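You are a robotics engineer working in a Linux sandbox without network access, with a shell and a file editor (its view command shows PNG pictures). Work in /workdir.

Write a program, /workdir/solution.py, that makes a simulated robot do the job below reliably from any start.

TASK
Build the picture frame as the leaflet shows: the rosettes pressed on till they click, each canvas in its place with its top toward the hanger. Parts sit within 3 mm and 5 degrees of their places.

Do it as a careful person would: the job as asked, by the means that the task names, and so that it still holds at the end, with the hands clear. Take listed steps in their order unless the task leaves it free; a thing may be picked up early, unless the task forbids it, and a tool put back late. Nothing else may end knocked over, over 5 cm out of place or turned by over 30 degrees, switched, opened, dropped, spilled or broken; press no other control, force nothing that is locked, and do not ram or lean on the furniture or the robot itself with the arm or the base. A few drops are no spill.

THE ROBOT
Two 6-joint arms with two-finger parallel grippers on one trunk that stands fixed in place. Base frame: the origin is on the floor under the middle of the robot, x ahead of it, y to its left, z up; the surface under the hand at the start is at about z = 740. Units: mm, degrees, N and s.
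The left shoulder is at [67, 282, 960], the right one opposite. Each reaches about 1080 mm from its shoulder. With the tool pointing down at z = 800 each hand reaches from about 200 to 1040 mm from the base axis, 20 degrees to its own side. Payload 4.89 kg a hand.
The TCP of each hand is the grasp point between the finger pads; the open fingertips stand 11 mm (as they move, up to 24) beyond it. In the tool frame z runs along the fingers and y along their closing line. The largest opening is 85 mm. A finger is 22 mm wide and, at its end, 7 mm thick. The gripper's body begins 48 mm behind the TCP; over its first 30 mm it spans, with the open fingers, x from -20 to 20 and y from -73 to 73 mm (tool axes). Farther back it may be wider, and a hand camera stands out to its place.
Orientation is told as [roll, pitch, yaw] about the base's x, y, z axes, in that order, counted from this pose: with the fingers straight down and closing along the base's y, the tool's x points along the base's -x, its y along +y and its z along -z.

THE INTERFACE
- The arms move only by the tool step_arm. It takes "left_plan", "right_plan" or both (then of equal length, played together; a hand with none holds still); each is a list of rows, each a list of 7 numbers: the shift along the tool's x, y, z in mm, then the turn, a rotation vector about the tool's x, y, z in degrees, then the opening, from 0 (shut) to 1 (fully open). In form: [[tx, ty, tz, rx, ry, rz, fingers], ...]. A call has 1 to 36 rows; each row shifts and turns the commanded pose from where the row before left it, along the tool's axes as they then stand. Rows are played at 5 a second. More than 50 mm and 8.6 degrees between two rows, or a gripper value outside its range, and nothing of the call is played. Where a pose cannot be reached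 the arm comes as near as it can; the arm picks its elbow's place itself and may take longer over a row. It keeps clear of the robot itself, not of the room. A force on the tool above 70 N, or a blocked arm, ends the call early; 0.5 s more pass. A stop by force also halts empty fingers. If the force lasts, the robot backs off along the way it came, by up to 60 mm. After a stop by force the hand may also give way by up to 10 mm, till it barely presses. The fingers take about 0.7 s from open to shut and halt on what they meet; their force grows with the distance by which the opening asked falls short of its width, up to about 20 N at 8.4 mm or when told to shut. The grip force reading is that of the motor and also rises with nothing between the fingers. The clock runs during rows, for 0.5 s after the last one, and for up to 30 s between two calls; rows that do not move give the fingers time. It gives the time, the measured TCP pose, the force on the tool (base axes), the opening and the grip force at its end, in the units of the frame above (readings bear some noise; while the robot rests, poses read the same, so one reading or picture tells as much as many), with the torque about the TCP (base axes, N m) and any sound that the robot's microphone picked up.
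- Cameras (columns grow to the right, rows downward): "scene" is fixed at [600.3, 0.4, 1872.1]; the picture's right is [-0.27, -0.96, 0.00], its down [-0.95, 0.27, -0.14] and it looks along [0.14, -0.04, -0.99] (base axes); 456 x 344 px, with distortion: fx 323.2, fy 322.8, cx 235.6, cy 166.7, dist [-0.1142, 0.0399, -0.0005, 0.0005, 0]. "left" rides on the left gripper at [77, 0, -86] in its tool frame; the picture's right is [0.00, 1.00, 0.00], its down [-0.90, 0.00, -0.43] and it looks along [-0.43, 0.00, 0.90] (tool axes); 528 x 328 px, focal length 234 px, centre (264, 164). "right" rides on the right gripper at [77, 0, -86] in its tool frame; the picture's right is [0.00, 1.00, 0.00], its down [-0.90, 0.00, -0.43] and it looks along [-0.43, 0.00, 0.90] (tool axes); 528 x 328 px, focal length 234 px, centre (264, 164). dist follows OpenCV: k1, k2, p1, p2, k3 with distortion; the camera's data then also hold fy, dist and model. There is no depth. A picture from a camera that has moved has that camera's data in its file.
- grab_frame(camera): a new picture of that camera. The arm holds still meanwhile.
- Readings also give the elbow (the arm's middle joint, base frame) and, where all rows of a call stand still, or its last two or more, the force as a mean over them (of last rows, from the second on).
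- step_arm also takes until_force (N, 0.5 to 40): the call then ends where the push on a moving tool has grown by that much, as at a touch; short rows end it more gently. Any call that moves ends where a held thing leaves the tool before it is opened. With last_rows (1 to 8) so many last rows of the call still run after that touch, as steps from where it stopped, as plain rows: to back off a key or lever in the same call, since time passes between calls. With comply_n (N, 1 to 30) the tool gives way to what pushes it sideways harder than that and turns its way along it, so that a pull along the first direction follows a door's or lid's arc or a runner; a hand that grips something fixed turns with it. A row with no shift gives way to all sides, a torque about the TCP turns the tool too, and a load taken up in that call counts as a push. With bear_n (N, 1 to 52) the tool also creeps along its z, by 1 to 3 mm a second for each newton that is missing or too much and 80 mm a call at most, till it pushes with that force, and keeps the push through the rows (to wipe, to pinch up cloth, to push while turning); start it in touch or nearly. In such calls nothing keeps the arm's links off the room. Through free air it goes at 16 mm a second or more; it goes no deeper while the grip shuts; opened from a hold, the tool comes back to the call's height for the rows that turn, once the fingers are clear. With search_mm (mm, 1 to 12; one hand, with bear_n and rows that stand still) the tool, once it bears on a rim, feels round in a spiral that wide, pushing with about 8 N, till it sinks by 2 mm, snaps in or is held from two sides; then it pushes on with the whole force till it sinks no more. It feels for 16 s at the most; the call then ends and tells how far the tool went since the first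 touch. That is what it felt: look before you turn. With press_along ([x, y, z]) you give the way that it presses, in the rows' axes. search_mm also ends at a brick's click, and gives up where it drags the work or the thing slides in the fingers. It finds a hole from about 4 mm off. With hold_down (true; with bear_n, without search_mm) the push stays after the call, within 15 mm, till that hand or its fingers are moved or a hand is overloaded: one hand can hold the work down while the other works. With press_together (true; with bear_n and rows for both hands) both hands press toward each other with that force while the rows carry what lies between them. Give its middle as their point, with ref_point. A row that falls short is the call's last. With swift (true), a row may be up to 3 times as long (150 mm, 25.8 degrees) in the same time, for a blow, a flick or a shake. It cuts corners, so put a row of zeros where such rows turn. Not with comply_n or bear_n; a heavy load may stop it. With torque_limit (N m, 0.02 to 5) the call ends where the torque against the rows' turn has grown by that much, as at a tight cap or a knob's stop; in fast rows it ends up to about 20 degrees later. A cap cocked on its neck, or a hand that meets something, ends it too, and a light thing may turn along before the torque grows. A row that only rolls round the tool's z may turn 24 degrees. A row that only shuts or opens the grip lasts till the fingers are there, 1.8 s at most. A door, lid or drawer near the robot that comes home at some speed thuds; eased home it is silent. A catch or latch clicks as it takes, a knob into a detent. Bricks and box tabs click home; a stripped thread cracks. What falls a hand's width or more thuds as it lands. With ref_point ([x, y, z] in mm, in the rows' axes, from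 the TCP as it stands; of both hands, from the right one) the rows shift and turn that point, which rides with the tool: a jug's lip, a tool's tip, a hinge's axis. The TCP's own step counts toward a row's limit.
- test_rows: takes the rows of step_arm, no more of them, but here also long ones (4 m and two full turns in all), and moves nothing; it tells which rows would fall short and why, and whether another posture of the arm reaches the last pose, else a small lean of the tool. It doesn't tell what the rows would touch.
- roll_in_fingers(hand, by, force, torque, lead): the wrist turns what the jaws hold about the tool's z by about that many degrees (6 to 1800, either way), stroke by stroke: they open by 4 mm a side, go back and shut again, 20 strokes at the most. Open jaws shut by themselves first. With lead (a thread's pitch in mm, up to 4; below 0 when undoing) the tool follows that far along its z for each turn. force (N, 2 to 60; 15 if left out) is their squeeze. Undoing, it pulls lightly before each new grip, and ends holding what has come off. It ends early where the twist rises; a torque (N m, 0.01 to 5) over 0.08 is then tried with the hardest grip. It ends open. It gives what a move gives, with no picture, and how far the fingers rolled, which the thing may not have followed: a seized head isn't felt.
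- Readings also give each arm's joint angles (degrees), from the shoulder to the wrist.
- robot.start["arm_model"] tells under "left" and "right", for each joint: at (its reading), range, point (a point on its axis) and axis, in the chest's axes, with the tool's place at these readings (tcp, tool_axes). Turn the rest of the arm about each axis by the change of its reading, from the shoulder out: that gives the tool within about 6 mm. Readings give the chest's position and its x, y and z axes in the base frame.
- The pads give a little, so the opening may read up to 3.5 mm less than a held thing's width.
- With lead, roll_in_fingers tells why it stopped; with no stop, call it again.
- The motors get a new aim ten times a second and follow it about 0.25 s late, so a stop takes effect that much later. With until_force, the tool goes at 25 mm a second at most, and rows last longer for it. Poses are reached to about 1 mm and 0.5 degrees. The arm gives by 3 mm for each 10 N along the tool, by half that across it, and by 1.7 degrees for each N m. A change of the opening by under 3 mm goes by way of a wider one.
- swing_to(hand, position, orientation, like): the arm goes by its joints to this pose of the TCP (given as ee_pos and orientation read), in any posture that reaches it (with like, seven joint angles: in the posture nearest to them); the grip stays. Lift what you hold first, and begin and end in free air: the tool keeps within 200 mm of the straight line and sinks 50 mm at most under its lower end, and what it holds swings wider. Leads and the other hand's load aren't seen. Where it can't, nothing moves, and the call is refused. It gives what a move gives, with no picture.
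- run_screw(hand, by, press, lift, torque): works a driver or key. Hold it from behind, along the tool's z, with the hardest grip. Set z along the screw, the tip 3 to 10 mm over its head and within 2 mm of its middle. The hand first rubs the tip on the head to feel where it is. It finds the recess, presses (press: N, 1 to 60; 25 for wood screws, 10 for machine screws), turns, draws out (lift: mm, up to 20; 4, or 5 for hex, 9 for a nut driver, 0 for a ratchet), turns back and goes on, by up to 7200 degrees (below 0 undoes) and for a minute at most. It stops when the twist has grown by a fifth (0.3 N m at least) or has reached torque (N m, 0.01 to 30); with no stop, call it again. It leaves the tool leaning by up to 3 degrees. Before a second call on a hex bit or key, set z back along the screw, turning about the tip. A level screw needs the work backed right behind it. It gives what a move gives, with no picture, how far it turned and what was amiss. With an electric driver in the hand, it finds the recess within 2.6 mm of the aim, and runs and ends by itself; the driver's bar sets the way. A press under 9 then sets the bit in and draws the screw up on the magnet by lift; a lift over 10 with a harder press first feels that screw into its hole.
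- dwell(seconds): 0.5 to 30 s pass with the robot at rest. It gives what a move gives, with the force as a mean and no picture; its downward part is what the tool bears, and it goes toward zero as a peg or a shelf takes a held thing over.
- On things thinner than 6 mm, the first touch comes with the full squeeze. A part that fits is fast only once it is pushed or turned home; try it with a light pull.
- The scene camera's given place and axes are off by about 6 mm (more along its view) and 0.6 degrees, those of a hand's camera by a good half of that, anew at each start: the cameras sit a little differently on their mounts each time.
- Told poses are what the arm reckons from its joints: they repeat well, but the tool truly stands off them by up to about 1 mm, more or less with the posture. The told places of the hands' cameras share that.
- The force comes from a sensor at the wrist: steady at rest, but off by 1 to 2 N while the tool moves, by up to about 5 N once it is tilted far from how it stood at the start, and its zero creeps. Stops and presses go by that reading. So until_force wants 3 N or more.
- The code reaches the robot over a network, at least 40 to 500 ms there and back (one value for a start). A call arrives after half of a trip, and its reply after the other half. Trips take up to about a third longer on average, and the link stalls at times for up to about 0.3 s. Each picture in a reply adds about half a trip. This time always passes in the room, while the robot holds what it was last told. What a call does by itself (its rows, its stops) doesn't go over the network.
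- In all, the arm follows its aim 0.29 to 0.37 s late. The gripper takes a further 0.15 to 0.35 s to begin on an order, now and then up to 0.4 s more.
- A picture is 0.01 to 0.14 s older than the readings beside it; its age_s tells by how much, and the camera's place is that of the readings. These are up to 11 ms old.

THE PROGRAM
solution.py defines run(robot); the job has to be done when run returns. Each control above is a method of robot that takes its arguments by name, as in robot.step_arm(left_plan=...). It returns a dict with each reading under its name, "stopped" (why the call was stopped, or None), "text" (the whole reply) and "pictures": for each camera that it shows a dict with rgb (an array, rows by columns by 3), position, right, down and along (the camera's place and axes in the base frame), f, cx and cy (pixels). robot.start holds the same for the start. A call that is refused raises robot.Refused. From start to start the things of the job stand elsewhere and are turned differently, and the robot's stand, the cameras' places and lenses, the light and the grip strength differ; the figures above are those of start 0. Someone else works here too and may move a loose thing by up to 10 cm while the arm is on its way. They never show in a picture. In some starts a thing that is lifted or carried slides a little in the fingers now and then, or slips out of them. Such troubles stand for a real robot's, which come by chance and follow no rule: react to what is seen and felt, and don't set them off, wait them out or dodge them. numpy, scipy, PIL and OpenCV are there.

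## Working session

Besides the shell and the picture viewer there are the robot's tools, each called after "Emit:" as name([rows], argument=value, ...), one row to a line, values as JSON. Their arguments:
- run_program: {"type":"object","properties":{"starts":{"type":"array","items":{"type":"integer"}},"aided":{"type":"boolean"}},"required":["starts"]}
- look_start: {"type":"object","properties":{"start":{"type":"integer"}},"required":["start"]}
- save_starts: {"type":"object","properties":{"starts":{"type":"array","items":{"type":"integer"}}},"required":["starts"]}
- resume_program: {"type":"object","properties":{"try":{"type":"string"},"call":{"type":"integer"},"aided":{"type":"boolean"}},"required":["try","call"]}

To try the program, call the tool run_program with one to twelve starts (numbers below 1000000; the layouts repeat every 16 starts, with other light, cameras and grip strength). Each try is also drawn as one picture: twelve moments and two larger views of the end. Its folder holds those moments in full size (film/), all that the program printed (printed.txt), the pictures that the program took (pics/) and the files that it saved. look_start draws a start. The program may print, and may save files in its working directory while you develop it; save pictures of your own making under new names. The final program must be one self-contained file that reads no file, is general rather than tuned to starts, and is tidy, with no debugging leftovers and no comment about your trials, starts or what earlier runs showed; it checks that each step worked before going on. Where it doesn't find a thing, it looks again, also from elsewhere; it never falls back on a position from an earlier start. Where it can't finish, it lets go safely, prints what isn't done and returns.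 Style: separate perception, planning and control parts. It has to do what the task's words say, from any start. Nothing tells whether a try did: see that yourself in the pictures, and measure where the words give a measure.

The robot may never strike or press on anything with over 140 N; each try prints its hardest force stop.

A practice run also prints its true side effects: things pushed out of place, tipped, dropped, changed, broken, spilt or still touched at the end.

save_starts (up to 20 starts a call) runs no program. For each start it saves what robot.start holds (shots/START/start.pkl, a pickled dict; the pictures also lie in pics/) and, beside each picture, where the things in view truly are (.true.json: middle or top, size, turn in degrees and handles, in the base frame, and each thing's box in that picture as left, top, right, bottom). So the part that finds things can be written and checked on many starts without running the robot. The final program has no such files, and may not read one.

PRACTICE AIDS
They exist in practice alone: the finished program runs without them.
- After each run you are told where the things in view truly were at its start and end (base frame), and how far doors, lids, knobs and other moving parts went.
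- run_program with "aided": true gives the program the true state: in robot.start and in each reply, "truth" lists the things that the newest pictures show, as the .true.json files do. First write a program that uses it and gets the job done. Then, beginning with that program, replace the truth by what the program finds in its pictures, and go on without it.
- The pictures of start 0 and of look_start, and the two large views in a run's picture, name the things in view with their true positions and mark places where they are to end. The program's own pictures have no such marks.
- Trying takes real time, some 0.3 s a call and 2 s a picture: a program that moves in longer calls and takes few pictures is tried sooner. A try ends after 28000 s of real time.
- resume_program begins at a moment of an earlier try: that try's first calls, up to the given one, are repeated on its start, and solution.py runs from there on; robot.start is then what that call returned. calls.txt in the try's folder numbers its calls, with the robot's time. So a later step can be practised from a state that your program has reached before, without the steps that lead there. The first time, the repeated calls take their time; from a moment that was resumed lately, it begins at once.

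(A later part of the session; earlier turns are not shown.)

```bash
cd /workdir && sed -n 380,740p src/c_perception.py
```

```text
def likeness(first, second):
    first, second = (a.reshape(-1, 3) - a.reshape(-1, 3).mean(0) for a in (first, second))
    return float((first * second).sum() / (np.linalg.norm(first) * np.linalg.norm(second) + 1e-9))


def motif_match(view, kind, place, occluders=()):
    """How well a canvas' face shows its picture, and the same for what tells its top from its bottom."""
    x, y = np.meshgrid(np.arange(-31.25, 32, 2.5), np.arange(-21.25, 22, 2.5))
    points = apply(place, np.dstack([x, y, np.full_like(x, CANVAS_HEIGHT)]))
    visible = view.sees(points.reshape(-1, 3), occluders, border=1).reshape(x.shape)
    paired = visible & visible[::-1, ::-1]
    if paired.mean() < 0.3:
        return 0.0, 0.0
    blurred = cv2.GaussianBlur(view.smooth, (0, 0), 1.0)
    seen = tints(sample(blurred, view.project(points)), view.camera.table_colour)
    known = tints(look_from_above(kind, x, y), GREEN)
    even = known + known[::-1, ::-1]
    calm = 1 / (1 + sum(slope ** 2 for slope in np.gradient(even, axis=(0, 1))).sum(2, keepdims=True) / 0.1)
    lopsided = [(calm * (picture - picture[::-1, ::-1]))[paired] for picture in (seen, known)]
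    return likeness(seen[visible], known[visible]), likeness(*lopsided)


def hanger_side(views, board):
    """Above zero if the brass ring lies on the board's +y side, below if on the other."""
    angle = np.radians(np.arange(20, 161, 10))
    evidence = []
    for side in (1, -1):
        peaks = []
        for view in views:
            ring = np.stack([np.c_[r * np.cos(angle), side * (HANGER[1] - 10 + r * np.sin(angle)),
                                   np.full(len(angle), HANGER[2])] for r in np.arange(7, 18)])
            points = apply(board, ring)
            if view.sees(points.reshape(-1, 3)).all():
                colours = tints(sample(view.smooth, view.project(points)), view.camera.table_colour)
                peaks.append(np.median(np.ptp(colours[..., 1] - colours[..., 2], axis=0)))
        evidence.append(np.median(peaks) if peaks else 0.0)
    return evidence[0] - evidence[1]


def look_template(kind, yaw, step):
    """A zero-mean picture of a part with a rim of table, and the area that it covers."""
    half = np.array(kind.size[:2]) / 2 + (3 if kind.motif else 10)
    extent = np.ceil(abs(turn("z", yaw)[:2, :2]) @ half / step)
    x, y = np.meshgrid(*(np.arange(-2 * n, 2 * n + 1) * step / 2 for n in extent))
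    x, y = np.moveaxis(np.dstack([x, y]) @ turn("z", yaw)[:2, :2], 2, 0)
    picture = tints(cv2.GaussianBlur(look_from_above(kind, x, y), (0, 0), 1.3)[::2, ::2], GREEN)
    area = ((abs(x) <= half[0]) & (abs(y) <= half[1]))[::2, ::2]
    return (picture - picture[area].mean(0)) * area[..., None], area.astype(np.float32)


def match_look(image, step, kind, yaws):
    """For each pixel of a map of tints, the best likeness to a part that lies there, and its yaw."""
    stack = np.dstack([image, (image ** 2).sum(2)])
    best, best_yaw = np.zeros(image.shape[:2], np.float32), np.zeros(image.shape[:2])
    for yaw in yaws:
        template, area = look_template(kind, yaw, step)
        match = sum(cv2.filter2D(image[..., c], -1, template[..., c]) for c in range(3))
        sums = cv2.filter2D(stack, -1, area)
        energy = np.maximum(sums[..., 3] - (sums[..., :3] ** 2).sum(2) / area.sum(), 1e-6)
        own = (template ** 2).sum()
        score = match / np.sqrt(own * np.maximum(energy, 0.3 * own)) * np.minimum(1, 4 * own / energy)
        best_yaw[score > best] = yaw
        best = np.maximum(best, score)
    return best, best_yaw


class TableMap:
    """Some views laid together into one picture of the table from above."""
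    STEP = 2.0
    PLANE = TABLE_Z + 12

    def __init__(self, views, low=(560, -740), high=(1240, 740)):
        self.low = np.array(low, float)
        x, y = np.meshgrid(*(np.arange(a, b, self.STEP) for a, b in zip(low, high)))
        self.points = np.dstack([x, y, np.full_like(x, self.PLANE)])
        warped = [self._warp(view) for view in views]
        self._learn_table_colours(views, warped)
        total = sum(weight for _, weight in warped)
        self.seen = total > 0
        self.image = sum(tints(colours, view.camera.table_colour) * weight[..., None]
                         for view, (colours, weight) in zip(views, warped)) / (total[..., None] + 1e-30)
        self.image = self.image.astype(np.float32)
        self.bare = self.seen & (abs(self.image[..., 1]) < 0.2) & (abs(self.image[..., 2]) < 0.2)

    @classmethod
    def around(cls, views, place):
        return cls(views, place[:2, 3] - 300, place[:2, 3] + 300)

    def _warp(self, view):
        pixels = view.project(self.points)
        inset = sample(cv2.distanceTransform(view.free_pixels(), cv2.DIST_L2, 3), pixels)
        span = np.linalg.norm(self.points - view.eye[:3, 3], axis=2)
        return sample(view.smooth, pixels), (np.minimum(inset / 12, 1) ** 3 * (300 / span) ** 16)

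    def _learn_table_colours(self, views, warped):
        middle = (self.points[..., 0] > 660) & (self.points[..., 0] < 1060) & (abs(self.points[..., 1]) < 560)
        for camera in (view.camera for view in views):
            if camera.table_colour is None:
                colours = np.vstack([colours[(weight > 0) & middle]
                                     for view, (colours, weight) in zip(views, warped) if view.camera is camera])
                greenness = (colours[:, 1] + 1) / (colours[:, 0] + 1)
                camera.table_colour = np.median(colours[greenness >= np.percentile(greenness, 35)], axis=0)

    def _disc(self, radius):
        size = 2 * round(radius / self.STEP) + 1
        return cv2.getStructuringElement(cv2.MORPH_ELLIPSE, (size, size))

    def _hull(self, mask):
        result = np.zeros(mask.shape, np.uint8)
        if mask.any():
            cv2.fillConvexPoly(result, cv2.convexHull(cv2.findNonZero(mask.astype(np.uint8))), 1)
        return result > 0

    @cached_property
    def _extent(self):
        bare = cv2.morphologyEx(self.bare.astype(np.uint8), cv2.MORPH_OPEN, self._disc(8))
        _, labels, stats, _ = cv2.connectedComponentsWithStats(bare)
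        areas = np.r_[0, stats[1:, cv2.CC_STAT_AREA]]
        return self._hull(areas[labels] > 0.2 * areas.max())

    @cached_property
    def leaflet(self):
        """What the leaflet at the back of the table stands on or hides."""
        paper = (self.image[..., 1] > 0.22) & (self.image[..., 0] > -0.05) & (self.image[..., 2] > 0)
        paper &= self._extent & (self.points[..., 0] > BACK_LIMIT)
        return self._hull(cv2.morphologyEx(paper.astype(np.uint8), cv2.MORPH_OPEN, self._disc(12)))

    @cached_property
    def top(self):
        """Where the table top is."""
        return self._extent & ~self.leaflet

    def lookup(self, mask, points):
        """The values of a mask of this map at points on the table; False outside it."""
        column, row = np.moveaxis(np.rint((points[..., :2] - self.low) / self.STEP).astype(int), -1, 0)
        inside = (row >= 0) & (row < mask.shape[0]) & (column >= 0) & (column < mask.shape[1])
        return inside & mask[np.clip(row, 0, mask.shape[0] - 1), np.clip(column, 0, mask.shape[1] - 1)]

    @cached_property
    def _coarse(self):
        return cv2.pyrDown(self.image)

    def find(self, kind, allowed, count):
        """Up to count best matches of a kind whose middles lie in the allowed mask."""
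        swing = np.clip(np.degrees(20 / kind.size[0]), 4, 15)
        yaws = [0.0] if kind is ROSETTE else np.arange(0, kind.symmetry, swing)
        score, best_yaw = match_look(self._coarse, 2 * self.STEP, kind, yaws)
        score[~allowed[::2, ::2]] = 0
        found = []
        while len(found) < count and score.max() > 0.4:
            row, column = np.unravel_index(score.argmax(), score.shape)
            yaws = best_yaw[row, column] + swing * np.linspace(-2 / 3, 2 / 3, 5)
            found.append(self._refine(kind, 2 * row, 2 * column, yaws))
            score[self.covered_by(found[-1], 8)[::2, ::2]] = 0
            score[row, column] = 0
        return found

    def _refine(self, kind, row, column, yaws):
        half = round((np.hypot(*kind.size[:2]) / 2 + 24) / self.STEP)
        window = np.pad(self.image, ((half, half), (half, half), (0, 0)))
        window = window[row:row + 2 * half + 1, column:column + 2 * half + 1]
        middle = slice(half - 3, half + 4)
        score, best_yaw = (grid[middle, middle] for grid in match_look(window, self.STEP, kind, yaws))
        best = np.unravel_index(score.argmax(), score.shape)
        x, y = self.low + self.STEP * np.array([column + best[1] - 3, row + best[0] - 3])
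        return Part(kind, level(x, y, TABLE_Z, best_yaw[best]), float(score[best]))

    def covered_by(self, part, margin):
        local = apply(inverse(part.place), self.points)
        return (abs(local[..., :2]) < np.array(part.kind.size[:2]) / 2 + margin).all(2)


def detect(table_map, views, wanted, allowed, least_support=0.0):
    """Looks for so many parts of each kind in the allowed mask of a map. Large things are looked for first."""
    found = []
    for kind in sorted(wanted, key=lambda kind: -kind.size[0] * kind.size[1]):
        candidates = []
        for part in table_map.find(kind, allowed, wanted[kind] + 2):
            near = sorted(views, key=lambda view: -view.sees(apply(part.place, kind.shape.corners)).sum()
                          + distance(view.eye, part.place) / 1000)[:2]
            place, support = fit_lying(near, part, shift=8)
            if kind.motif:
                place = upright_canvas(near[0], kind, place)
            if support >= least_support:
                candidates.append(Part(kind, place, (2 * part.score + support) / 3))
        for part in sorted(candidates, key=lambda part: -part.score)[:wanted[kind]]:
            if part.score > 0.5:
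                found.append(part)
                allowed = allowed & ~table_map.covered_by(part, 3)
    return found


def upright_canvas(view, kind, place):
    """The pose of a canvas, turned half round if its picture shows the other way up."""
    return place @ level(0, 0, 0, 180) if motif_match(view, kind, place)[1] < 0 else place




# --------------------------------------------------------------------------------------
# Finding a part in any pose, also on top of others
# --------------------------------------------------------------------------------------

def colour_misfit(seen, expected):
    """From 0 for like tints to 1 for quite unlike ones. Light and shade count for less."""
    squares = (seen - expected) ** 2 @ np.array([0.4, 1, 1], np.float32)
    return squares / (squares + 0.09)


@cache
def probes_of(kind):
    """Points of a part that show a known tint from every side, and those tints."""
    length, width, height = kind.size
    if kind.righted:
        points, colours = probes_of(kind.upright)
        return apply(kind.stance, points), colours
    if kind.motif:
        x, y = np.meshgrid(np.linspace(-31, 31, 10), np.linspace(-21, 21, 7))
        blurred = cv2.GaussianBlur(kind.shape.picture, (0, 0), 0.8)
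        colours = sample(blurred, np.dstack([x + 33.75, y + 23.75]) / 2.5).reshape(-1, 3)
        return np.c_[x.ravel(), y.ravel(), np.full(x.size, height)], tints(colours, GREEN)
    axes = [np.linspace(-half + 1.5, half - 1.5, count)
            for half, count in ((length / 2, 5 if kind is ROSETTE else 14), (width / 2, 5 if kind is ROSETTE else 3))]
    points = np.array(list(itertools.product(*axes, (1.5, height - 1.5))))
    boxes = kind.shape.boxes
    points = points[((points[:, None] > boxes[:, 0]) & (points[:, None] < boxes[:, 1])).all(2).any(1)]
    return points, tints([kind.shape.patches[0][0]] * len(points), GREEN)


class Surprise:
    """One view at half its size, set against what the table with some known bodies should look like."""

    def __init__(self, view, bodies):
        self.view = view
        self.free = view.free_pixels()[::2, ::2]
        self.seen = tints(cv2.pyrDown(view.smooth), view.camera.table_colour)
        expected, self.depth = self._render(bodies)
        self.misfit = colour_misfit(self.seen, tints(cv2.GaussianBlur(expected, (0, 0), 0.6), GREEN))

    def _render(self, bodies):
        view, size = self.view, self.free.shape
        pixels = 2 * np.indices(size)[::-1].reshape(2, -1).T
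        rays = np.c_[(pixels - view.centre) / view.focal, np.ones(len(pixels))]
        colours, depth = np.full((*size, 3), GREEN, np.float32), np.full(size, np.inf)
        for shape, place in bodies:
            eye = inverse(place) @ view.eye
            ways = rays @ eye[:3, :3].T
            aimed = np.isfinite(first_hits(eye[:3, 3], ways, shape.corners[None, [0, -1]]))
            hits = np.full(len(rays), np.inf)
            hits[aimed] = first_hits(eye[:3, 3], ways[aimed], shape.boxes)
            nearest = hits.reshape(size) < depth
            depth[nearest] = hits.reshape(size)[nearest]
            points = 0.999 * (eye[:3, 3] + np.minimum(hits, 1e4)[:, None] * ways).reshape(*size, 3)
            paint(colours, shape, np.where(nearest, points[..., 0], 1e4), points[..., 1])
        return colours, depth

    def locate(self, points):
        """The pixels of points, and whether the points would show there."""
        local = apply(inverse(self.view.eye), points)
        pixels = np.rint((local[..., :2] / np.maximum(local[..., 2:], 1) * self.view.focal + self.view.centre) / 2)
        index = tuple(np.clip(pixels[..., 1 - i], 0, self.free.shape[i] - 1).astype(int) for i in (0, 1))
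        return index, (self.free[index] > 0) & (local[..., 2] < self.depth[index] + 2)

    def gains(self, points, colours):
        """How much better these tints at these points explain the picture, and which of the points show."""
        index, shown = self.locate(points)
        return (self.misfit[index] - colour_misfit(self.seen[index], colours)) * shown, shown


def presence(surprises, kind, place):
    """From -1 to 1: whether the colours speak for a part at that pose. It is 0 if too little of it would show."""
    points, colours = probes_of(kind)
    gains, shown = np.hstack([surprise.gains(apply(place, points), colours) for surprise in surprises])
    return gains.sum() / shown.sum() if shown.sum() >= len(points) / 5 else 0.0


def colour_scores(surprises, kind, places):
    """For many poses, how much a part in each of them would explain of the pictures."""
    probes, colours = probes_of(kind)
    scores = []
    for batch in np.array_split(places, len(places) // 1000 + 1):
        points = np.einsum("nij,kj->nki", batch[:, :3, :3], probes) + batch[:, None, :3, 3]
        sunk = np.maximum(TABLE_Z - points[..., 2].min(1), 0)
        scores.append(np.mean([surprise.gains(points, colours)[0].mean(1) for surprise in surprises], 0) - 0.02 * sunk)
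    return np.concatenate(scores)


def likely_poses(surprises, kind, middles, count):
    """The level poses, with their middles at some of the given points, for which the colours speak most."""
    odd, shown = 0, 0
    for surprise in surprises:
        index, visible = surprise.locate(middles)
        odd, shown = odd + surprise.misfit[index] * visible, shown + visible
    oddness = odd / np.maximum(shown, 2)
    middles = middles[np.argsort(-oddness)[:min(3000, max(1, (oddness > 0.3).sum()))]]
    yaws = np.arange(0, kind.symmetry, 45 if kind is ROSETTE else np.clip(np.degrees(24 / kind.size[0]), 5, 18))
    places = twists(np.array([(x, y, z - kind.size[2] / 2, 0, 0, yaw) for x, y, z in middles for yaw in yaws]))
    scores = colour_scores(surprises, kind, places)
    for _ in range(count):
        best = places[scores.argmax()]
        yield best
        scores[(abs(apply(inverse(best), places[:, :3, 3])[:, :2]) < np.array(kind.size[:2]) / 2 + 5).all(1)] = -1


def climb(surprises, kind, place):
    """Moves a pose to where the colours speak most for it, by trying ever closer clouds of poses round it."""
    random = np.random.default_rng(0)
    swing = 0 if kind is ROSETTE else np.clip(np.degrees(20 / kind.size[0]), 5, 12)
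    spread = np.array([max(4, kind.size[0] / 20), 4, 5, swing if kind.motif else 0, swing, swing])
    for _ in range(12):
        steps = random.normal(size=(400, 6)) * spread
        best = steps[np.argsort(-colour_scores(surprises, kind, place @ twists(steps)))[:40]]
        place, spread = place @ twist(best.mean(0)), 1.2 * best.std(0)
    return place


def fit_stray(views, kind, place, occluders):
    """Refines a part in all directions. Returns its pose and the support for it."""
    middle = pose((0, 0, kind.size[2] / 2))
    swing, roll = (np.degrees(4 / size) for size in kind.size[:2])
    for ranges in ((5, 2.5, 3, 0, 0, ROSETTE.symmetry / 2 if kind is ROSETTE else 0), (0, 1, 1.5, roll, swing, swing),
                   (2, 1, 1, 0, 0, 0)):
        fit = fit_bodies(views, [(kind.shape, place)], place @ middle, ranges, (3, 3, 3, 3, 3, 5), occluders)
        place = fit.motion @ place
    return place, fit.support


def fit_stances(views, part, occluders):
    """How a part that may have fallen lies: on which of its faces, and on the table or on something else."""
    middle = apply(part.place, (0, 0, part.kind.size[2] / 2))
    fits = []
    for kind in stances_of(part.kind.upright):
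        step = 360 if not kind.righted else 45 if kind.upright is ROSETTE else 180
        for yaw in range(0, 360, step):
            guess = Part(kind, level(*middle[:2], TABLE_Z, yaw_of(part.place) + yaw))
            place, support = fit_lying(views, guess, occluders, 7, 24 if kind.upright is ROSETTE else 6)
            fits.append(Part(kind, place, support + 0.05 * (kind.righted is None)))
            if kind.upright is not ROSETTE or kind is ROSETTE:
                guess = part.place @ level(0, 0, (part.kind.size[2] - kind.size[2]) / 2, yaw)
                place, support = fit_stray(views, kind, guess, occluders)
                if apply(place, kind.shape.corners[::2])[:, 2].max() > TABLE_Z + 4:
                    fits.append(Part(kind, place, support - 0.05 * (kind.righted is not None)))
    return max(fits, key=lambda fit: fit.score)


def find_stray(views, kind, bodies, middles):
    """Looks for a part that the known bodies do not account for, with its middle near one of some points."""
    surprises = [Surprise(view, bodies) for view in views]
    place = max((climb(surprises, kind, place) for place in likely_poses(surprises, kind, middles, 3)),
                key=lambda place: colour_scores(surprises, kind, place[None])[0])
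    if presence(surprises, kind, place) < 0.05:
        return None
    part = fit_stances(views, Part(kind, place), bodies)
    return part if part.score > 0.35 else None
```

```bash
cd /workdir && cat src/d_planning.py
```

```text
# ======================================================================================
# Planning
# ======================================================================================

CARRY_HEIGHT = TABLE_Z + 42     # of the lowest point of a hand or its load between two places
APPROACH = 45.0                 # height of a hand over its grip before it goes down
BACK_LIMIT = 1060.0             # x up to which a travelling hand is clear of the leaflet
LEANS = np.arange(-45, 46, 7.5)
STEEP_LEANS = (-45, -50, -55)
SIDE_LEANS = (-24, -20, -16, -10, 10, 16, 20, 24)
SKEWS = (-32, -24, -16, 16, 24, 32)
FERRY_COST = 2.0
WIDE_SLACK, NARROW_SLACK = 14.0, 7.0    # by which the fingers open wider than a part that they take
RELEASE_SLACK = 3.0             # by which the fingers open to let go of a part in the frame


class Arm:
    """The reach of one arm."""
    HAND_LENGTH, WRIST_LENGTH, SIDE_OFFSET = 242.0, 99.7, 133.3
    MAX_STRETCH, MAX_ROLL, MIN_WRIST_Z = 809.0, 168.0, TABLE_Z + 85

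    def __init__(self, name, start):
        self.name = name
        self.side = 1 if name == "left" else -1
        self.base = np.array(start["chest position"]) + start["arm_model"][name]["point"][0]

    def posture(self, tools):
        """For tool poses: the span from shoulder to wrist, the last joint's angle, and the wrist's height."""
        ahead = tools[..., :3, 2]
        wrist = tools[..., :3, 3] - self.HAND_LENGTH * ahead - self.base
        heading = (np.arctan2(wrist[..., 1], wrist[..., 0])
                   + self.side * np.arcsin(self.SIDE_OFFSET / np.hypot(wrist[..., 0], wrist[..., 1])))
        normal = np.stack([-np.sin(heading), np.cos(heading), np.zeros_like(heading)], -1)
        link = np.cross(ahead, normal)
        wrist = wrist - self.WRIST_LENGTH * link / np.linalg.norm(link, axis=-1, keepdims=True)
        roll = np.arctan2((normal * tools[..., :3, 0]).sum(-1), (normal * tools[..., :3, 1]).sum(-1))
        return np.sqrt((wrist ** 2).sum(-1) - self.SIDE_OFFSET ** 2), np.degrees(roll), wrist[..., 2] + self.base[2]

    def reaches(self, tools, spare=0.0):
        stretch, roll, height = self.posture(tools)
        return ((stretch <= self.MAX_STRETCH - spare) & (abs(roll) <= self.MAX_ROLL - spare)
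                & (height >= self.MIN_WRIST_Z) & (self.side * tools[..., 1, 3] > -320))

    def works_at(self, tools, spare=0.0):
        """Whether it reaches these poses, and those from which it comes down to them."""
        return self.reaches(tools, spare) & self.reaches(raised(tools, APPROACH), spare)

    @property
    def rest(self):
        return pose((560, 560 * self.side, 1000), TOOL_DOWN)

    def viewpoint(self, target, span, yaw=0.0, pitch=0.0):
        """A tool pose whose camera looks at the target from that far, leaning as much as reach requires."""
        outward = np.cross(target - self.base, UP)
        outward /= np.linalg.norm(outward)
        for lean in np.arange(0, 46, 5):
            rotation = twist(np.r_[0, 0, 0, lean * outward])[:3, :3] @ turn("z", yaw) @ turn("y", pitch) @ TOOL_DOWN
            tool = pose(target, rotation @ CAMERA_MOUNT[:3, :3]) @ pose((0, 0, -span)) @ inverse(CAMERA_MOUNT)
            if self.reaches(tool) and apply(tool, hand_points(MAX_OPENING))[:, 2].min() > CARRY_HEIGHT - 5:
                return tool
        return None


@cache
def hand_points(gap):
    """Points on the outside of a hand with its camera, in the tool frame."""
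    outline = Shape(4.0)
    for low, high in hand_boxes(gap):
        outline.block(low, high)
    directions = np.array([d for d in itertools.product((-1, 0, 1), repeat=3) if any(d)], float)
    housing = CAMERA_MOUNT[:3, 3] + 32 * directions / np.linalg.norm(directions, axis=1, keepdims=True)
    return np.vstack([outline.edges[0], corners_of(hand_boxes(gap)), housing])


def is_clear(points, obstacles, margin):
    """Whether the points can come straight down without touching the table or a level (shape, pose)."""
    points = points[points[:, 2] < CARRY_HEIGHT]
    for shape, place in obstacles:
        local = apply(inverse(place), points)[:, None]
        low, high = shape.boxes[:, 0], shape.boxes[:, 1]
        over = ((local[..., :2] > low[:, :2] - margin) & (local[..., :2] < high[:, :2] + margin)).all(2)
        if (over & (local[..., 2] < high[:, 2] + 1)).any():
            return False
    return bool((points[:, 2] > TABLE_Z + 0.5).all())


@dataclass(eq=False)
class Grip:
    """One way to hold a part. Poses are those of the tool in the part's frame."""
    approach: np.ndarray    # as the fingers shut
    held: np.ndarray        # once the pads have set the part straight
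    width: float
    cost: float
    slacks: tuple = (WIDE_SLACK, NARROW_SLACK)

    def points(self, tool, slack):
        """The hand's outline at a tool pose, from open by slack to shut on the part."""
        return apply(tool, np.vstack([hand_points(self.width), hand_points(self.width + slack)]))


def leaning_grip(kind, shift, yaw, width, lean):
    """The tool pose that centres the pads' contact on the part, with the tool leaning about their closing line."""
    rotation = turn("y", lean) @ TOOL_DOWN
    along, up = np.meshgrid(np.linspace(-FINGER_HALF_WIDTH, FINGER_HALF_WIDTH, 45), np.linspace(0, 20, 41))
    pad = np.c_[along.ravel(), np.zeros(along.size), finger_length(width) - up.ravel()] @ rotation.T
    height = kind.tip_height - pad[:, 2].min()
    touching = pad[pad[:, 2] + height < kind.size[2]]
    return level(shift, 0, 0, yaw) @ pose((-touching[:, 0].mean(), 0, height), rotation)


@cache
def grips_for(kind):
    """The grips that are exact enough to set a part into its place, cheapest first."""
    grips = []
    for (shift, yaw, width), lean in itertools.product(kind.grips, LEANS):
        tool = leaning_grip(kind, shift, yaw, width, lean)
        slope = max(sighting_slope(kind, inverse(tool) @ pose((slide, 0, 0)), width) for slide in (-3, 3))
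        cost = (lean / 28) ** 2 + (shift / 70) ** 2 + min(0.7 * slope, 3) + 0.4 * (width > 60)
        if apply(tool, hand_points(width))[:, 2].min() > 1 and apply(tool, CAMERA_MOUNT[:3, 3])[2] > 62:
            grips.append(Grip(tool, tool, width, cost))
    return sorted(grips, key=lambda grip: grip.cost)


def steep_grips(kind):
    for (shift, yaw, width), lean in itertools.product(kind.grips, STEEP_LEANS):
        for skew in (0, kind.symmetry / 2) if kind is ROSETTE else (0,):
            tool = leaning_grip(kind, shift, yaw + skew, width, lean)
            yield Grip(tool, tool, width, 1 + (lean / 28) ** 2 + (shift / 70) ** 2)


def turned_about_tips(grip, rotation):
    tips = pose(apply(grip.held, (0, 0, finger_length(grip.width))))
    return tips @ pose(rotation=rotation) @ inverse(tips) @ grip.held


def sideways_grips(kind):
    """The tool leans to a finger's side; the pads tip the bar as they shut."""
    for grip, lean in itertools.product(grips_for(kind), SIDE_LEANS):
        tool = turned_about_tips(grip, turn("x", lean))
        tool = raised(tool, 1.0 - grip.points(tool, NARROW_SLACK)[:, 2].min())
        tips = apply(tool, [(x, y, finger_length(grip.width)) for y in (-grip.width / 2, grip.width / 2)
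                            for x in (-FINGER_HALF_WIDTH, FINGER_HALF_WIDTH)])
        if tips[:, 2].reshape(2, 2).min(1).max() < kind.size[2] - 2.8:
            yield Grip(tool, grip.held, grip.width, grip.cost + 2 + (lean / 12) ** 2, (NARROW_SLACK,))


def skew_grips(kind):
    """The tool stands askew; the pads swing the bar round on the table as they shut."""
    for grip, skew in itertools.product(grips_for(kind), SKEWS):
        angle = np.radians(abs(skew))
        slack = round(grip.width * (1 / np.cos(angle) - 1) + 2 * FINGER_HALF_WIDTH * np.tan(angle) + WIDE_SLACK)
        if grip.held[2, 2] > -0.85:
            yield Grip(turned_about_tips(grip, turn("z", skew)), grip.held, grip.width,
                       grip.cost + 5 + (skew / 15) ** 2, (slack,))


@cache
def fetching_grips_for(kind):
    """The exact grips and rougher ones that reach farther, cheapest first."""
    grips = [*grips_for(kind), *steep_grips(kind)]
    if kind.landmarks:
        grips += [*sideways_grips(kind), *skew_grips(kind)]
    return sorted(grips, key=lambda grip: grip.cost)


@dataclass(eq=False)
class Move:
    """One carry: a part goes to its slot, or to a spot from which it can be taken there."""
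    arm: Arm
    part: Part
    turned: float           # by which of its symmetries the part's frame is turned for the grip
    grip: Grip
    slack: float            # by which the fingers open wider than the part
    target: np.ndarray
    slot: Slot
    cost: float

    @property
    def source(self):
        return self.part.place @ level(0, 0, 0, self.turned)


class Layout:
    """Where everything is thought to be."""

    def __init__(self, board, table_map):
        self.board = board
        self.table_map = table_map
        self.loose = []
        self.fitted = {}    # slot: the pose of its part in the board's frame

    def open_slots(self):
        """The empty slots of the first step that is not done."""
        steps = ([slot for slot in step if slot not in self.fitted] for step in STEPS)
        return next((slots for slots in steps if slots), [])

    def missing(self):
        """How many parts of each kind are known neither in the frame nor on the table."""
        needed = Counter(slot.kind for slot in SLOTS if slot not in self.fitted)
        return needed - Counter(part.kind for part in self.loose)

    def seat(self, slot):
        """Where the slot's part belongs. A short divider goes by the notch of the long one, as that stands."""
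        shift = np.zeros(3)
        if slot.kind is SHORT_DIVIDER and SPINE in self.fitted:
            notch = slot.seat[:3, 3] * (1, 0, 0)
            shift = (apply(self.fitted[SPINE], notch) - notch) * (1, 1, 0)
        return self.board @ pose(shift) @ slot.seat

    def frame(self, without=None):
        """The board and what is on it, as (shape, pose)."""
        return [(BOARD.shape, self.board)] + [(slot.kind.shape, self.board @ place)
                                              for slot, place in self.fitted.items() if slot is not without]

    def bodies(self, without=None):
        return self.frame() + [(part.kind.shape, part.place) for part in self.loose if part is not without]

    def near(self, place, without=None):
        return [body for body in self.bodies(without)
                if distance(body[1], place) < 230 + np.linalg.norm(body[0].corners[-1])]

    def touches_leaflet(self, points):
        return self.table_map.lookup(self.table_map.leaflet, points).any()


class Planner:
    """Chooses arms, grips and the order of the parts within a step."""

    def __init__(self, arms, layout):
        self.arms, self.layout = arms, layout
        self.shunned = []   # tool poses under which something has gone wrong

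    def shuns(self, tool):
        return any(distance(tool, other) < 8 and angle_between(tool, other) < 5 for other in self.shunned)

    def placings(self, slot):
        """The (arm, grip) with which a part can be set into the slot, cheapest first."""
        seat = raised(self.layout.seat(slot), slot.kind.release_height)
        obstacles = self.layout.frame(without=slot)
        result = []
        for grip in grips_for(slot.kind):
            tool = seat @ grip.held
            arms = [arm for arm in self.arms if arm.works_at(tool, spare=3)]
            if arms and not self.shuns(tool) and is_clear(grip.points(tool, RELEASE_SLACK), obstacles, 0.7):
                result += [(arm, grip) for arm in arms]
        return result

    def has_room(self, arm, tool, width):
        """Whether a hand that holds something so wide can go down to that pose at the frame."""
        points = apply(raised(tool, 1.5), hand_points(width))
        return arm.reaches(tool, spare=-5) and is_clear(points, self.layout.frame(), 0.0)

    def dipping_paths(self, arm, slot, load):
        """The tool's ways to take a canvas into its cell. A corner between dividers is the best to go first."""
        corners = sorted(itertools.product((-1, 1), repeat=2), key=lambda corner: slot.seat[:2, 3] @ corner)
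        paths = ([place @ inverse(load.held) for place in dipping_path(self.layout.seat(slot), corner)]
                 for corner in [*corners, (0, 0)])
        return [path for path in paths if all(self.has_room(arm, tool, load.width) for tool in path)]

    def picking(self, arm, part, place, grip):
        """(turn, slack) with which the arm can take a part at that place by the grip, or None."""
        for turned in np.arange(0, 360, part.kind.symmetry):
            tool = place @ level(0, 0, 0, turned) @ grip.approach
            if not arm.works_at(tool, spare=-5 * (grip.cost > 3.5)) or self.shuns(tool):
                continue
            obstacles = self.layout.near(tool, without=part)
            for slack in np.minimum(grip.slacks, MAX_OPENING - grip.width):
                points = grip.points(tool, slack)
                if grip.approach is not grip.held:
                    swept = apply(tool @ inverse(grip.held), part.kind.shape.edges[0])
                    points = np.vstack([points, np.maximum(swept, (-np.inf, -np.inf, TABLE_Z + 1))])
                if is_clear(points, obstacles, 2.0) and not self.layout.touches_leaflet(points):
                    return turned, slack
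        return None

    def direct(self, part, slot, placings):
        for arm, grip in placings:
            way = self.picking(arm, part, part.place, grip)
            if way:
                cost = grip.cost + 0.3 * (way[1] < WIDE_SLACK) + distance(part.place, self.layout.seat(slot)) / 2000
                return Move(arm, part, way[0], grip, way[1], self.layout.seat(slot), slot, cost)
        return None

    def free_spots(self, part):
        """Level poses on the bare table, with room for the fingers all round."""
        table_map = self.layout.table_map
        free = table_map.top & ~table_map.covered_by(Part(BOARD, self.layout.board), 20)
        for other in self.layout.loose:
            if other is not part:
                free &= ~table_map.covered_by(other, 0)
        for tool in self.shunned:
            free &= np.linalg.norm(table_map.points[..., :2] - tool[:2, 3], axis=2) > 15
        room = cv2.distanceTransform(free.astype(np.uint8), cv2.DIST_L2, 3) * table_map.STEP > 24
        yaws = np.arange(0, 360, 15 if part.kind is not ROSETTE else 45)
        spots = np.array([level(x, y, TABLE_Z, yaw) for x in range(660, 961, 20) for y in range(-520, 521, 20)
                          for yaw in yaws])
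        length, width, _ = part.kind.size
        outline = np.array([(x, y, 0, 1) for x in np.linspace(-length / 2, length / 2, 9)
                            for y in (-width / 2, 0, width / 2)])
        points = np.einsum("nij,kj->nki", spots, outline)
        return spots[table_map.lookup(room, points).all(1)]

    def resting_spot(self, arm, kind, held, tool):
        """The free spot on which a load can be set down with the least travel, or None."""
        spots = self.free_spots(Part(kind, tool @ held))
        tools = spots @ inverse(held)
        effort = np.linalg.norm(tools[:, :3, 3] - tool[:3, 3], axis=1) - 40 * (tools[:, :3, 0] @ tool[:3, 0])
        effort[~arm.works_at(tools, spare=10)] = np.inf
        return spots[effort.argmin()] if np.isfinite(effort).any() else None

    def ferry(self, part, slot, placings):
        """A carry to a spot on the table from which the part can go to the slot."""
        spots = self.free_spots(part)
        seat = self.layout.seat(slot)
        detour = sum(np.linalg.norm(spots[:, :2, 3] - place[:2, 3], axis=1) for place in (part.place, seat))
        onward = np.full(len(spots), np.inf)
        for arm, grip in placings[:12]:
            onward = np.minimum(onward, np.where(arm.works_at(spots @ grip.held, spare=10), grip.cost, np.inf))
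        best = None
        for grip, arm in itertools.product(fetching_grips_for(part.kind), self.arms):
            floor = FERRY_COST + 0.4 * grip.cost
            if not np.isfinite(onward).any() or best and floor + onward.min() >= best.cost - 0.3:
                break
            way = self.picking(arm, part, part.place, grip)
            if way:
                costs = np.where(arm.works_at(spots @ grip.held, spare=6), floor + onward + detour / 2000, np.inf)
                if costs.min() < (best.cost if best else np.inf):
                    best = Move(arm, part, way[0], grip, way[1], spots[costs.argmin()], None, costs.min())
        return best

    def move_for(self, part, slot, placings):
        move = self.direct(part, slot, placings)
        if placings and (move is None or move.cost > FERRY_COST + placings[0][1].cost + 0.3):
            options = [option for option in (move, self.ferry(part, slot, placings)) if option]
            move = min(options, key=lambda option: option.cost, default=None)
        return move

    def next_move(self, slots):
        """The cheapest carry of the best pairing of loose parts with these slots, or None. Strays go first."""
        parts = [part for part in self.layout.loose if any(part.kind is slot.kind for slot in slots)]
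        parts = [part for part in parts if part.is_stray] or parts
        costs, placings = np.full((len(slots), len(parts)), 1e6), [self.placings(slot) for slot in slots]
        for (i, slot), (j, part) in itertools.product(enumerate(slots), enumerate(parts)):
            if part.kind is slot.kind and placings[i]:
                move = self.direct(part, slot, placings[i])
                costs[i, j] = min(move.cost if move else np.inf, FERRY_COST + placings[i][0][1].cost + 0.5)
        for i, j in sorted(zip(*linear_sum_assignment(costs)), key=lambda pair: costs[pair]):
            move = costs[i, j] < 1e6 and self.move_for(parts[j], slots[i], placings[i])
            if move:
                return move
        return None


class Aim:
    """Where round its seen place a seat may truly lie, given the tries that have missed it."""
    OFFSETS = np.linspace(-2.5, 2.5, 51)

    def __init__(self, play):
        self.play = play
        self.belief = np.outer(*((1 + (self.OFFSETS / spread) ** 2 / 4) ** -2.5 for spread in (0.5, 0.35)))

    def _chances(self, offset, blur):
        """For each true offset of the seat, the chance that a try at the given offset goes in."""
        return ndtr((self.OFFSETS - offset + self.play) / blur) - ndtr((self.OFFSETS - offset - self.play) / blur)

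    def missed(self, along, across):
        self.belief *= 1 - 0.9 * np.outer(self._chances(along, 0.2), self._chances(across, 0.2))

    @property
    def best(self):
        """The most promising offset from the seat, as a pose."""
        chances = self._chances(self.OFFSETS[:, None], 0.3)
        chance = chances @ self.belief @ chances.T
        return level(*self.OFFSETS[list(np.unravel_index(chance.argmax(), chance.shape))], 0)


def dipping_path(seat, corner):
    """Poses of a canvas that dip one of its corners into the cell, push the walls aside with it, and level it."""
    low = pose((35 * corner[0], 25 * corner[1], 0))
    dipped = low @ pose(rotation=turn("y", 6 * corner[0]) @ turn("x", -8.5 * corner[1])) @ inverse(low)
    stations = ((-2.0, 30, dipped), (-2.0, 15, dipped), (-2.0, 6.5, dipped), (1.4, 6.5, dipped), (1.4, 6.5, pose()),
                (0.1, 6.5, pose()), (0.1, CANVAS_RELEASE, pose()))
    return [seat @ pose((*np.multiply(corner, push), height)) @ tilt for push, height, tilt in stations]


def yaw_and_lean(tool):
    """Splits a tool's orientation into a turn about the upright and a lean in the turned frame."""
    axis = np.cross(-UP, tool[:3, 2])
    lean = axis / (np.linalg.norm(axis) + 1e-12) * np.degrees(np.arccos(np.clip(-tool[2, 2], -1, 1)))
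    yaw = yaw_of(twist(np.r_[0, 0, 0, -lean])[:3, :3] @ tool[:3, :3] @ TOOL_DOWN)
    return yaw, turn("z", -yaw) @ lean


def route(arm, start, goal, outline):
    """Tool poses from start to goal that keep an outline (tool frame) over the parts and off the leaflet."""
    def made_safe(tool):
        points = apply(tool, outline)
        tool = pose((min(0, BACK_LIMIT - points[:, 0].max()), 0, max(0, CARRY_HEIGHT - points[:, 2].min()))) @ tool
        inward = np.r_[arm.base[:2] - tool[:2, 3], 0]
        while arm.posture(tool)[0] > arm.MAX_STRETCH + 1:
            tool = pose(3 * inward / np.linalg.norm(inward)) @ tool
        return tool

    def at_height_of(tool, other):
        return raised(tool, max(0, other[2, 3] - tool[2, 3]))

    (yaw, lean), (goal_yaw, goal_lean) = yaw_and_lean(start), yaw_and_lean(goal)
    if distance(start, goal) < 12 and angle_between(start, goal) < 4:
        return [goal]
    candidates = []
    for swing in wrap(goal_yaw - yaw) + np.array([0, -360, 360]):
        count = 2 + int(max(distance(start, goal) / 35, abs(swing) / 7, np.linalg.norm(goal_lean - lean) / 7))
        tools = [made_safe(pose(start[:3, 3] + share * (goal[:3, 3] - start[:3, 3]), turn("z", yaw + share * swing))
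                           @ twist(np.r_[0, 0, 0, lean + share * (goal_lean - lean)]) @ pose(rotation=TOOL_DOWN))
                 for share in np.linspace(0, 1, count)]
        candidates.append((abs(np.unwrap(arm.posture(np.array(tools))[1], period=360)).max(), tools))
        if candidates[-1][0] < 174:
            break
    tools = min(candidates, key=lambda candidate: candidate[0])[1]
    return [at_height_of(start, tools[0]), *tools, at_height_of(goal, tools[-1]), goal]
```

```bash
cd /workdir && cat src/e_control.py src/dev.py
```

```text
# ======================================================================================
# Control
# ======================================================================================

class Setback(Exception):
    """A step did not work, but the job can go on after a fresh look."""


class FrameLost(Setback):
    """The frame does not show where it was thought to be."""


@dataclass
class Load:
    """What a hand holds."""
    kind: Kind
    held: np.ndarray    # its pose in the tool frame
    width: float        # between the pads

    @classmethod
    def taken(cls, kind, grip, place):
        """The load once the pads have centred and straightened a part at that place in the tool frame."""
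        pinched = np.array([apply(grip.held, (0, 0, finger_length(grip.width)))[0], 0, kind.size[2] / 2])
        middle = apply(place, pinched) * (1, 0, 1)
        return cls(kind, pose(middle, grip.held[:3, :3].T) @ pose(-pinched), grip.width)

    @property
    def pinch(self):
        """The point of its underside below the pads, in its own frame."""
        return apply(inverse(self.held), (0, 0, finger_length(self.width) - 4)) * (1, 1, 0)


class Hand:
    """Moves one arm and takes the pictures of its camera."""
    ROWS_PER_CALL = 36

    def __init__(self, robot, name):
        self.robot, self.name = robot, name
        self.arm = Arm(name, robot.start)
        self.camera = Camera(CAMERA_MOUNT)
        self.reading = robot.start
        self.opening = MAX_OPENING
        self.load = None
        self.clicked = False

    @property
    def tool(self):
        angles = Rotation.from_euler("xyz", self.reading[self.name + "_orientation"], degrees=True)
        return pose(self.reading[self.name + "_ee_pos"], angles.as_matrix() @ TOOL_DOWN)

    @property
    def gap(self):
        return self.reading[self.name + "_finger_gap"]

    @property
    def force(self):
        return np.array(self.reading[self.name + "_force"])

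    @property
    def outline(self):
        """Points round the hand and its load, in the tool frame."""
        if self.load is None:
            return hand_points(round(self.opening))
        return np.vstack([hand_points(self.load.width), apply(self.load.held, self.load.kind.shape.corners)])

    @property
    def is_holding(self):
        return self.load is not None and -4 < self.gap - self.load.width < 3

    def check_load(self):
        if not self.is_holding:
            raise Setback(f"the {self.load.kind.name} has left the fingers")

    def listen(self, reply):
        self.reading = {**self.reading, **reply}
        self.clicked |= "snap" in reply["text"] or "click" in reply["text"]
        return reply

    def look(self):
        picture = self.listen(self.robot.grab_frame(camera=self.name))["pictures"][self.name]
        return View(picture, self.camera, self.tool[:3, 3], self.load.width if self.is_holding else self.gap)

    def play(self, rows, **options):
        """Plays rows of shifts and turns. Returns why they were stopped, or None."""
        plan = [[*map(float, row), self.opening / MAX_OPENING] for row in rows]
        for first in range(0, len(plan), self.ROWS_PER_CALL):
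            rows_of_call = {self.name + "_plan": plan[first:first + self.ROWS_PER_CALL]}
            stopped = self.listen(self.robot.step_arm(**rows_of_call, **options))["stopped"]
            if stopped:
                return stopped
        return None

    def follow(self, tools, stride=35.0, swing=7.0, **options):
        """Goes through the poses in rows of at most stride mm and swing degrees."""
        rows, last = [], self.tool
        for tool in tools:
            way = untwist(inverse(last) @ tool)
            count = int(np.ceil(max(np.linalg.norm(way[:3]) / stride, np.linalg.norm(way[3:]) / swing) - 1e-3))
            stops = [twist(way * i / max(count, 1)) for i in range(count + 1)]
            rows += [untwist(inverse(a) @ b) for a, b in zip(stops, stops[1:])]
            last = tool if count else last
        return self.play(rows or [np.zeros(6)], **options)

    def travel(self, goal, opening=None):
        """Goes to a pose over the parts. The fingers take the new opening on the way."""
        if opening is not None:
            self.opening = opening
        stopped = self.follow(route(self.arm, self.tool, goal, self.outline))
        if stopped:
            raise Setback(f"the {self.name} arm was stopped: {stopped}")

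    def rise(self, least=0.0):
        """Goes straight up until it is over the parts."""
        height = max(least, CARRY_HEIGHT - apply(self.tool, self.outline)[:, 2].min())
        if height > 0:
            self.follow([raised(self.tool, min(height, 5)), raised(self.tool, height)], stride=14)

    def set_opening(self, opening):
        self.opening = float(np.clip(opening, 0, MAX_OPENING))
        self.play([np.zeros(6)])

    def let_go(self, slack):
        self.set_opening(self.load.width + slack)
        self.load = None
        self.rise(30)

    def lower(self, height, force=4.0, stride=1.2):
        """Goes straight down to that height of the TCP. Returns whether it got there without a touch."""
        return not self.follow([raised(self.tool, height - self.tool[2, 3])], stride=stride, until_force=force)

    def bear_down(self, rows, force, **options):
        self.play(rows, bear_n=force, press_along=[float(v) for v in -self.tool[2, :3]], **options)

    def feel_for_pegs(self):
        """Bears down and feels round in a spiral until the load sinks in."""
        self.bear_down([np.zeros(6)] * 4, 10, search_mm=4)

    def slide_across(self, shift):
        """Bears down lightly and slides a bar across its length, so that it can drop into a groove."""
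        rows = [np.r_[share * shift * self.load.held[:3, 1], 0, 0, 0] for share in (0, 0.2, 0.2, 0.2, 0.2, 0.2, 0)]
        self.bear_down(rows, 3.5)
        self.follow([raised(self.tool, 1.2)])

    def miss(self, goal):
        """How the middle of the load stands off where it would at the goal, and its ends by its yaw."""
        now, wanted = self.tool @ self.load.held, goal @ self.load.held
        swing = np.radians(wrap(yaw_of(now) - yaw_of(wanted)))
        return now[:3, 3] - wanted[:3, 3], abs(swing) * self.load.kind.size[0] / 2

    def settle(self, goal):
        """Works the load onto its goal. The joints stick, so each try swings those that have to move."""
        for attempt in range(7):
            shift, swing = self.miss(goal)
            tolerance = 0.4 + 0.04 * attempt
            if swing > tolerance:
                aim = self.tool @ twist(untwist(inverse(self.tool) @ goal) * 0.8)
                loosen = twist((0, 0, 0, 0, 0, 1.2))
            elif np.hypot(*shift[:2]) + swing / 2 > 1.1 * tolerance:
                aim, loosen = pose(-0.8 * shift) @ self.tool, pose()
            else:
                return
            self.follow([pose((0, 1.5, 3)) @ aim @ loosen, raised(aim, 1.5), aim])


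class Hands:
    """Both hands. One of them works while the other waits out of its way."""

    def __init__(self, robot):
        self.left, self.right = Hand(robot, "left"), Hand(robot, "right")
        self.active = self.left

    def __iter__(self):
        return iter((self.left, self.right))

    def use(self, name):
        for hand in self:
            if hand.name != name and distance(hand.tool, hand.arm.rest) > 20:
                self.active = hand
                hand.travel(hand.arm.rest, MAX_OPENING)
        self.active = getattr(self, name)
        return self.active

    def park(self):
        for hand in self:
            hand.rise()
            hand.opening = MAX_OPENING
            hand.follow(route(hand.arm, hand.tool, hand.arm.rest, hand.outline))


# ---- development aids (not part of the final program) ----
import resource, pickle, time, os, sys, traceback
np.set_printoptions(precision=2, suppress=True, linewidth=220)
DEV = dict(n=0, calls=0, log=[], views=[], t0=time.time())
def _log(*a):
    DEV['log'].append(f"[{DEV['calls']}] " + ' '.join(str(x) for x in a))
def _mv(a, b):
    return untwist(inverse(a) @ b)
def _wrap(owner, name, after=None, before=None):
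    old = owner[name] if isinstance(owner, dict) else getattr(owner, name)
    def new(*a, **k):
        s = before(*a, **k) if before else None
        r = old(*a, **k)
        if after: after(r, s, *a, **k)
        return r
    if isinstance(owner, dict): owner[name] = new
    else: setattr(owner, name, new)
class _Robot:
    def __init__(s, r): s.r = r; s.start = r.start; s.Refused = r.Refused
    def grab_frame(s, **k):
        DEV['calls'] += 1; t = time.time(); r = s.r.grab_frame(**k); DEV['tp'] = DEV.get('tp', 0) + time.time() - t
        return r
    def step_arm(s, **k):
        if DEV['calls'] > DEV.get('cap', 900): raise SystemError('call cap')
        DEV['calls'] += 1; t = time.time(); r = s.r.step_arm(**k); DEV['ts'] = DEV.get('ts', 0) + time.time() - t
        h = 'left' if 'left_plan' in k else 'right'
        opt = {a: b for a, b in k.items() if 'plan' not in a and a != 'press_along'}
        extra = [l for l in r['text'].split('\n') if not any(l.startswith(p) for p in ('left_', 'right_', 'clock', 'chest'))]
        _log('   step', h, len(k[h + '_plan']), opt or '', 't', r['clock'], r[h + '_ee_pos'], r[h + '_orientation'], 'F', r[h + '_force'], 'M', r[h + '_moment'], 'gap', r[h + '_finger_gap'], ' | '.join(extra)[:300])
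        return r
def _look(v, s, hand):
    v.n = DEV['n']; DEV['n'] += 1
    DEV['views'].append(dict(n=v.n, call=DEV['calls'], hand=hand.name, rgb=v.rgb, tool=v.tool, gap=v.gap, focal=v.focal, centre=v.centre, mount=hand.camera.mount, table=hand.camera.table_colour, fits=[]))
    _log('   look', v.n)
_wrap(Hand, 'look', _look)
_KINDS = {k.name: k for k in [BOARD] + [s.kind for s in SLOTS]}
_SHAPES = {id(k.shape): k.name for k in _KINDS.values()}
def _note(views, what, kind, before, after, support, occ=()):
    for v in views:
        DEV['views'][v.n]['fits'].append(dict(what=what, kind=kind.name, before=before, after=after, support=support, occ=[(_SHAPES[id(s)], p) for s, p in occ]))
    _log('  ', what, kind.name, [v.n for v in views], f'sup {support:.2f}', 'moved', _mv(before, after), 'at', after[:3, 3], f'{yaw_of(after):.1f}')
G = globals()
_wrap(G, 'fit_lying', lambda r, s, views, part, occluders=(), *a, **k: _note(views, 'lying', part.kind, part.place, r[0], r[1], occluders))
_wrap(G, 'track_held', lambda r, s, view, kind, held, keen, occ=(): _note([view], 'held', kind, view.tool @ held, view.tool @ r[0], r[1], occ))
_wrap(G, 'fit_held', lambda r, s, view, kind, held, doubt, *a: _log('      try', doubt, f'{r[1]:.2f}', _mv(held, r[0])))
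_wrap(G, 'fit_frame', lambda r, s, views, bodies, occ=(), *a, **k: _note(views, 'board', BOARD, bodies[0][1], r[0], r[1], list(occ) + bodies[1:]))
_wrap(G, 'fit_fitted', lambda r, s, views, kind, place, occ, play=2: _note(views, 'fitted' if play > 1 else 'wall', kind, place, r[0], r[1], occ))
_wrap(G, 'calibrate', lambda r, s, views, board: _log('calibrate', len(views), None if r is None else (r[:3, 3], yaw_of(r)), _mv(CAMERA_MOUNT, views[0].camera.mount)))
_wrap(G, 'detect', lambda r, s, *a, **k: _log('detect', [(p.kind.name, p.place[:2, 3].round().tolist(), round(yaw_of(p.place)), round(float(p.score), 2)) for p in r]))
_wrap(G, 'hanger_side', lambda r, s, *a: _log(f'hanger {r:.2f}'))
_wrap(G, 'presence', lambda r, s, S, kind, place: _log(f'   presence {kind.name} {r:.2f}') if r < 0.15 and r != 0 else None)
_wrap(G, 'climb', lambda r, s, S, kind, place: _log('   climb', untwist(place), '->', untwist(r), colour_scores(S, kind, r[None])))
_wrap(G, 'fit_stray', lambda r, s, views, kind, place, occ: _log('   stray fit', untwist(r[0]), f'{r[1]:.2f}'))
def _stray(r, s, views, kind, bodies, middles):
    DEV.setdefault('strays', []).append(dict(views=[v.n for v in views], kind=kind.name, occ=[(_SHAPES[id(a)], p) for a, p in bodies], middles=middles.astype('f4')))
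    _log('STRAY', kind.name, [v.n for v in views], None if r is None else (r.place[:3, 3], round(yaw_of(r.place)), 'tilt', round(tilt_of(r.place)), round(float(r.score), 2)))
    if r: _note(views, 'stray', kind, r.place, r.place, r.score, bodies)
_wrap(G, 'find_stray', _stray)
_wrap(Aim, 'missed', lambda r, s, aim, a, b: _log(f'   touch {a:.2f} {b:.2f} next', aim.best[:2, 3]))
_wrap(Planner, 'dipping_paths', lambda r, s, *a: _log('   dip paths', len(r), [round(tilt_of(p[0] @ inverse(p[-1]))) for p in r]))
_wrap(Hand, 'miss', lambda r, s, hand, goal: _log('   miss', r[0], f'{r[1]:.2f}'))
_wrap(Job, 'height_over_seat', lambda r, s, *a: _log(f'   height {r:.1f}' if len(a) == 3 else f'   corner {r:.1f}'))
_wrap(G, 'motif_match', lambda r, s, view, kind, *a, **k: _log('   motif', kind.name, np.array(r)))
def _gs(g):
    y, l = yaw_and_lean(g.approach); return f"x{apply(g.held,(0,0,24))[0]:.0f} yaw{y:.0f} lean{l[1]:.0f} side{l[0]:.0f} w{g.width:.0f}"
def _state(job):
    L = job.layout
    return dict(cams={n: (h.camera.mount, 0, h.camera.table_colour, h.opening) for n, h in ((h.name, h) for h in job.hands)}, board=L.board,
                loose=[(p.kind.name, p.place) for p in L.loose], fitted={SLOTS.index(s): p for s, p in L.fitted.items()})
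def _carry(job, move, *a, **k):
    DEV.setdefault('states', {})[DEV['calls']] = _state(job); DEV['map'] = (job.layout.table_map.top, job.layout.table_map.leaflet)
    _log('CARRY', move.part.kind.name, move.part.place[:2, 3], move.arm.name, _gs(move.grip), 'slack', move.slack, '->', move.slot.label if move.slot else ('spot', move.target[:2, 3], round(yaw_of(move.target))), f'cost {move.cost:.2f} real {time.time()-DEV["t0"]:.0f}s')
_wrap(Job, 'carry', None, _carry)
_old_init = Setback.__init__
def _sb(self, *a): _old_init(self, *a); _log('SETBACK', *a)
Setback.__init__ = _sb
_run = run
def run(robot):
    try:
        _run(_Robot(robot))
    except Exception:
        _log(traceback.format_exc()); print(traceback.format_exc()[-700:])
    finally:
        open('log.txt', 'w').write('\n'.join(DEV['log']) + '\n')
        pickle.dump({k: DEV.get(k) for k in ('views', 'states', 'map', 'strays')}, open('dev.pkl', 'wb'))
        print('calls', DEV['calls'], 'views', DEV['n'], f'real {time.time()-DEV["t0"]:.0f}s (steps {DEV.get("ts",0):.0f} pics {DEV.get("tp",0):.0f} cpu {time.process_time():.0f} mem {resource.getrusage(0).ru_maxrss//1024})')
```

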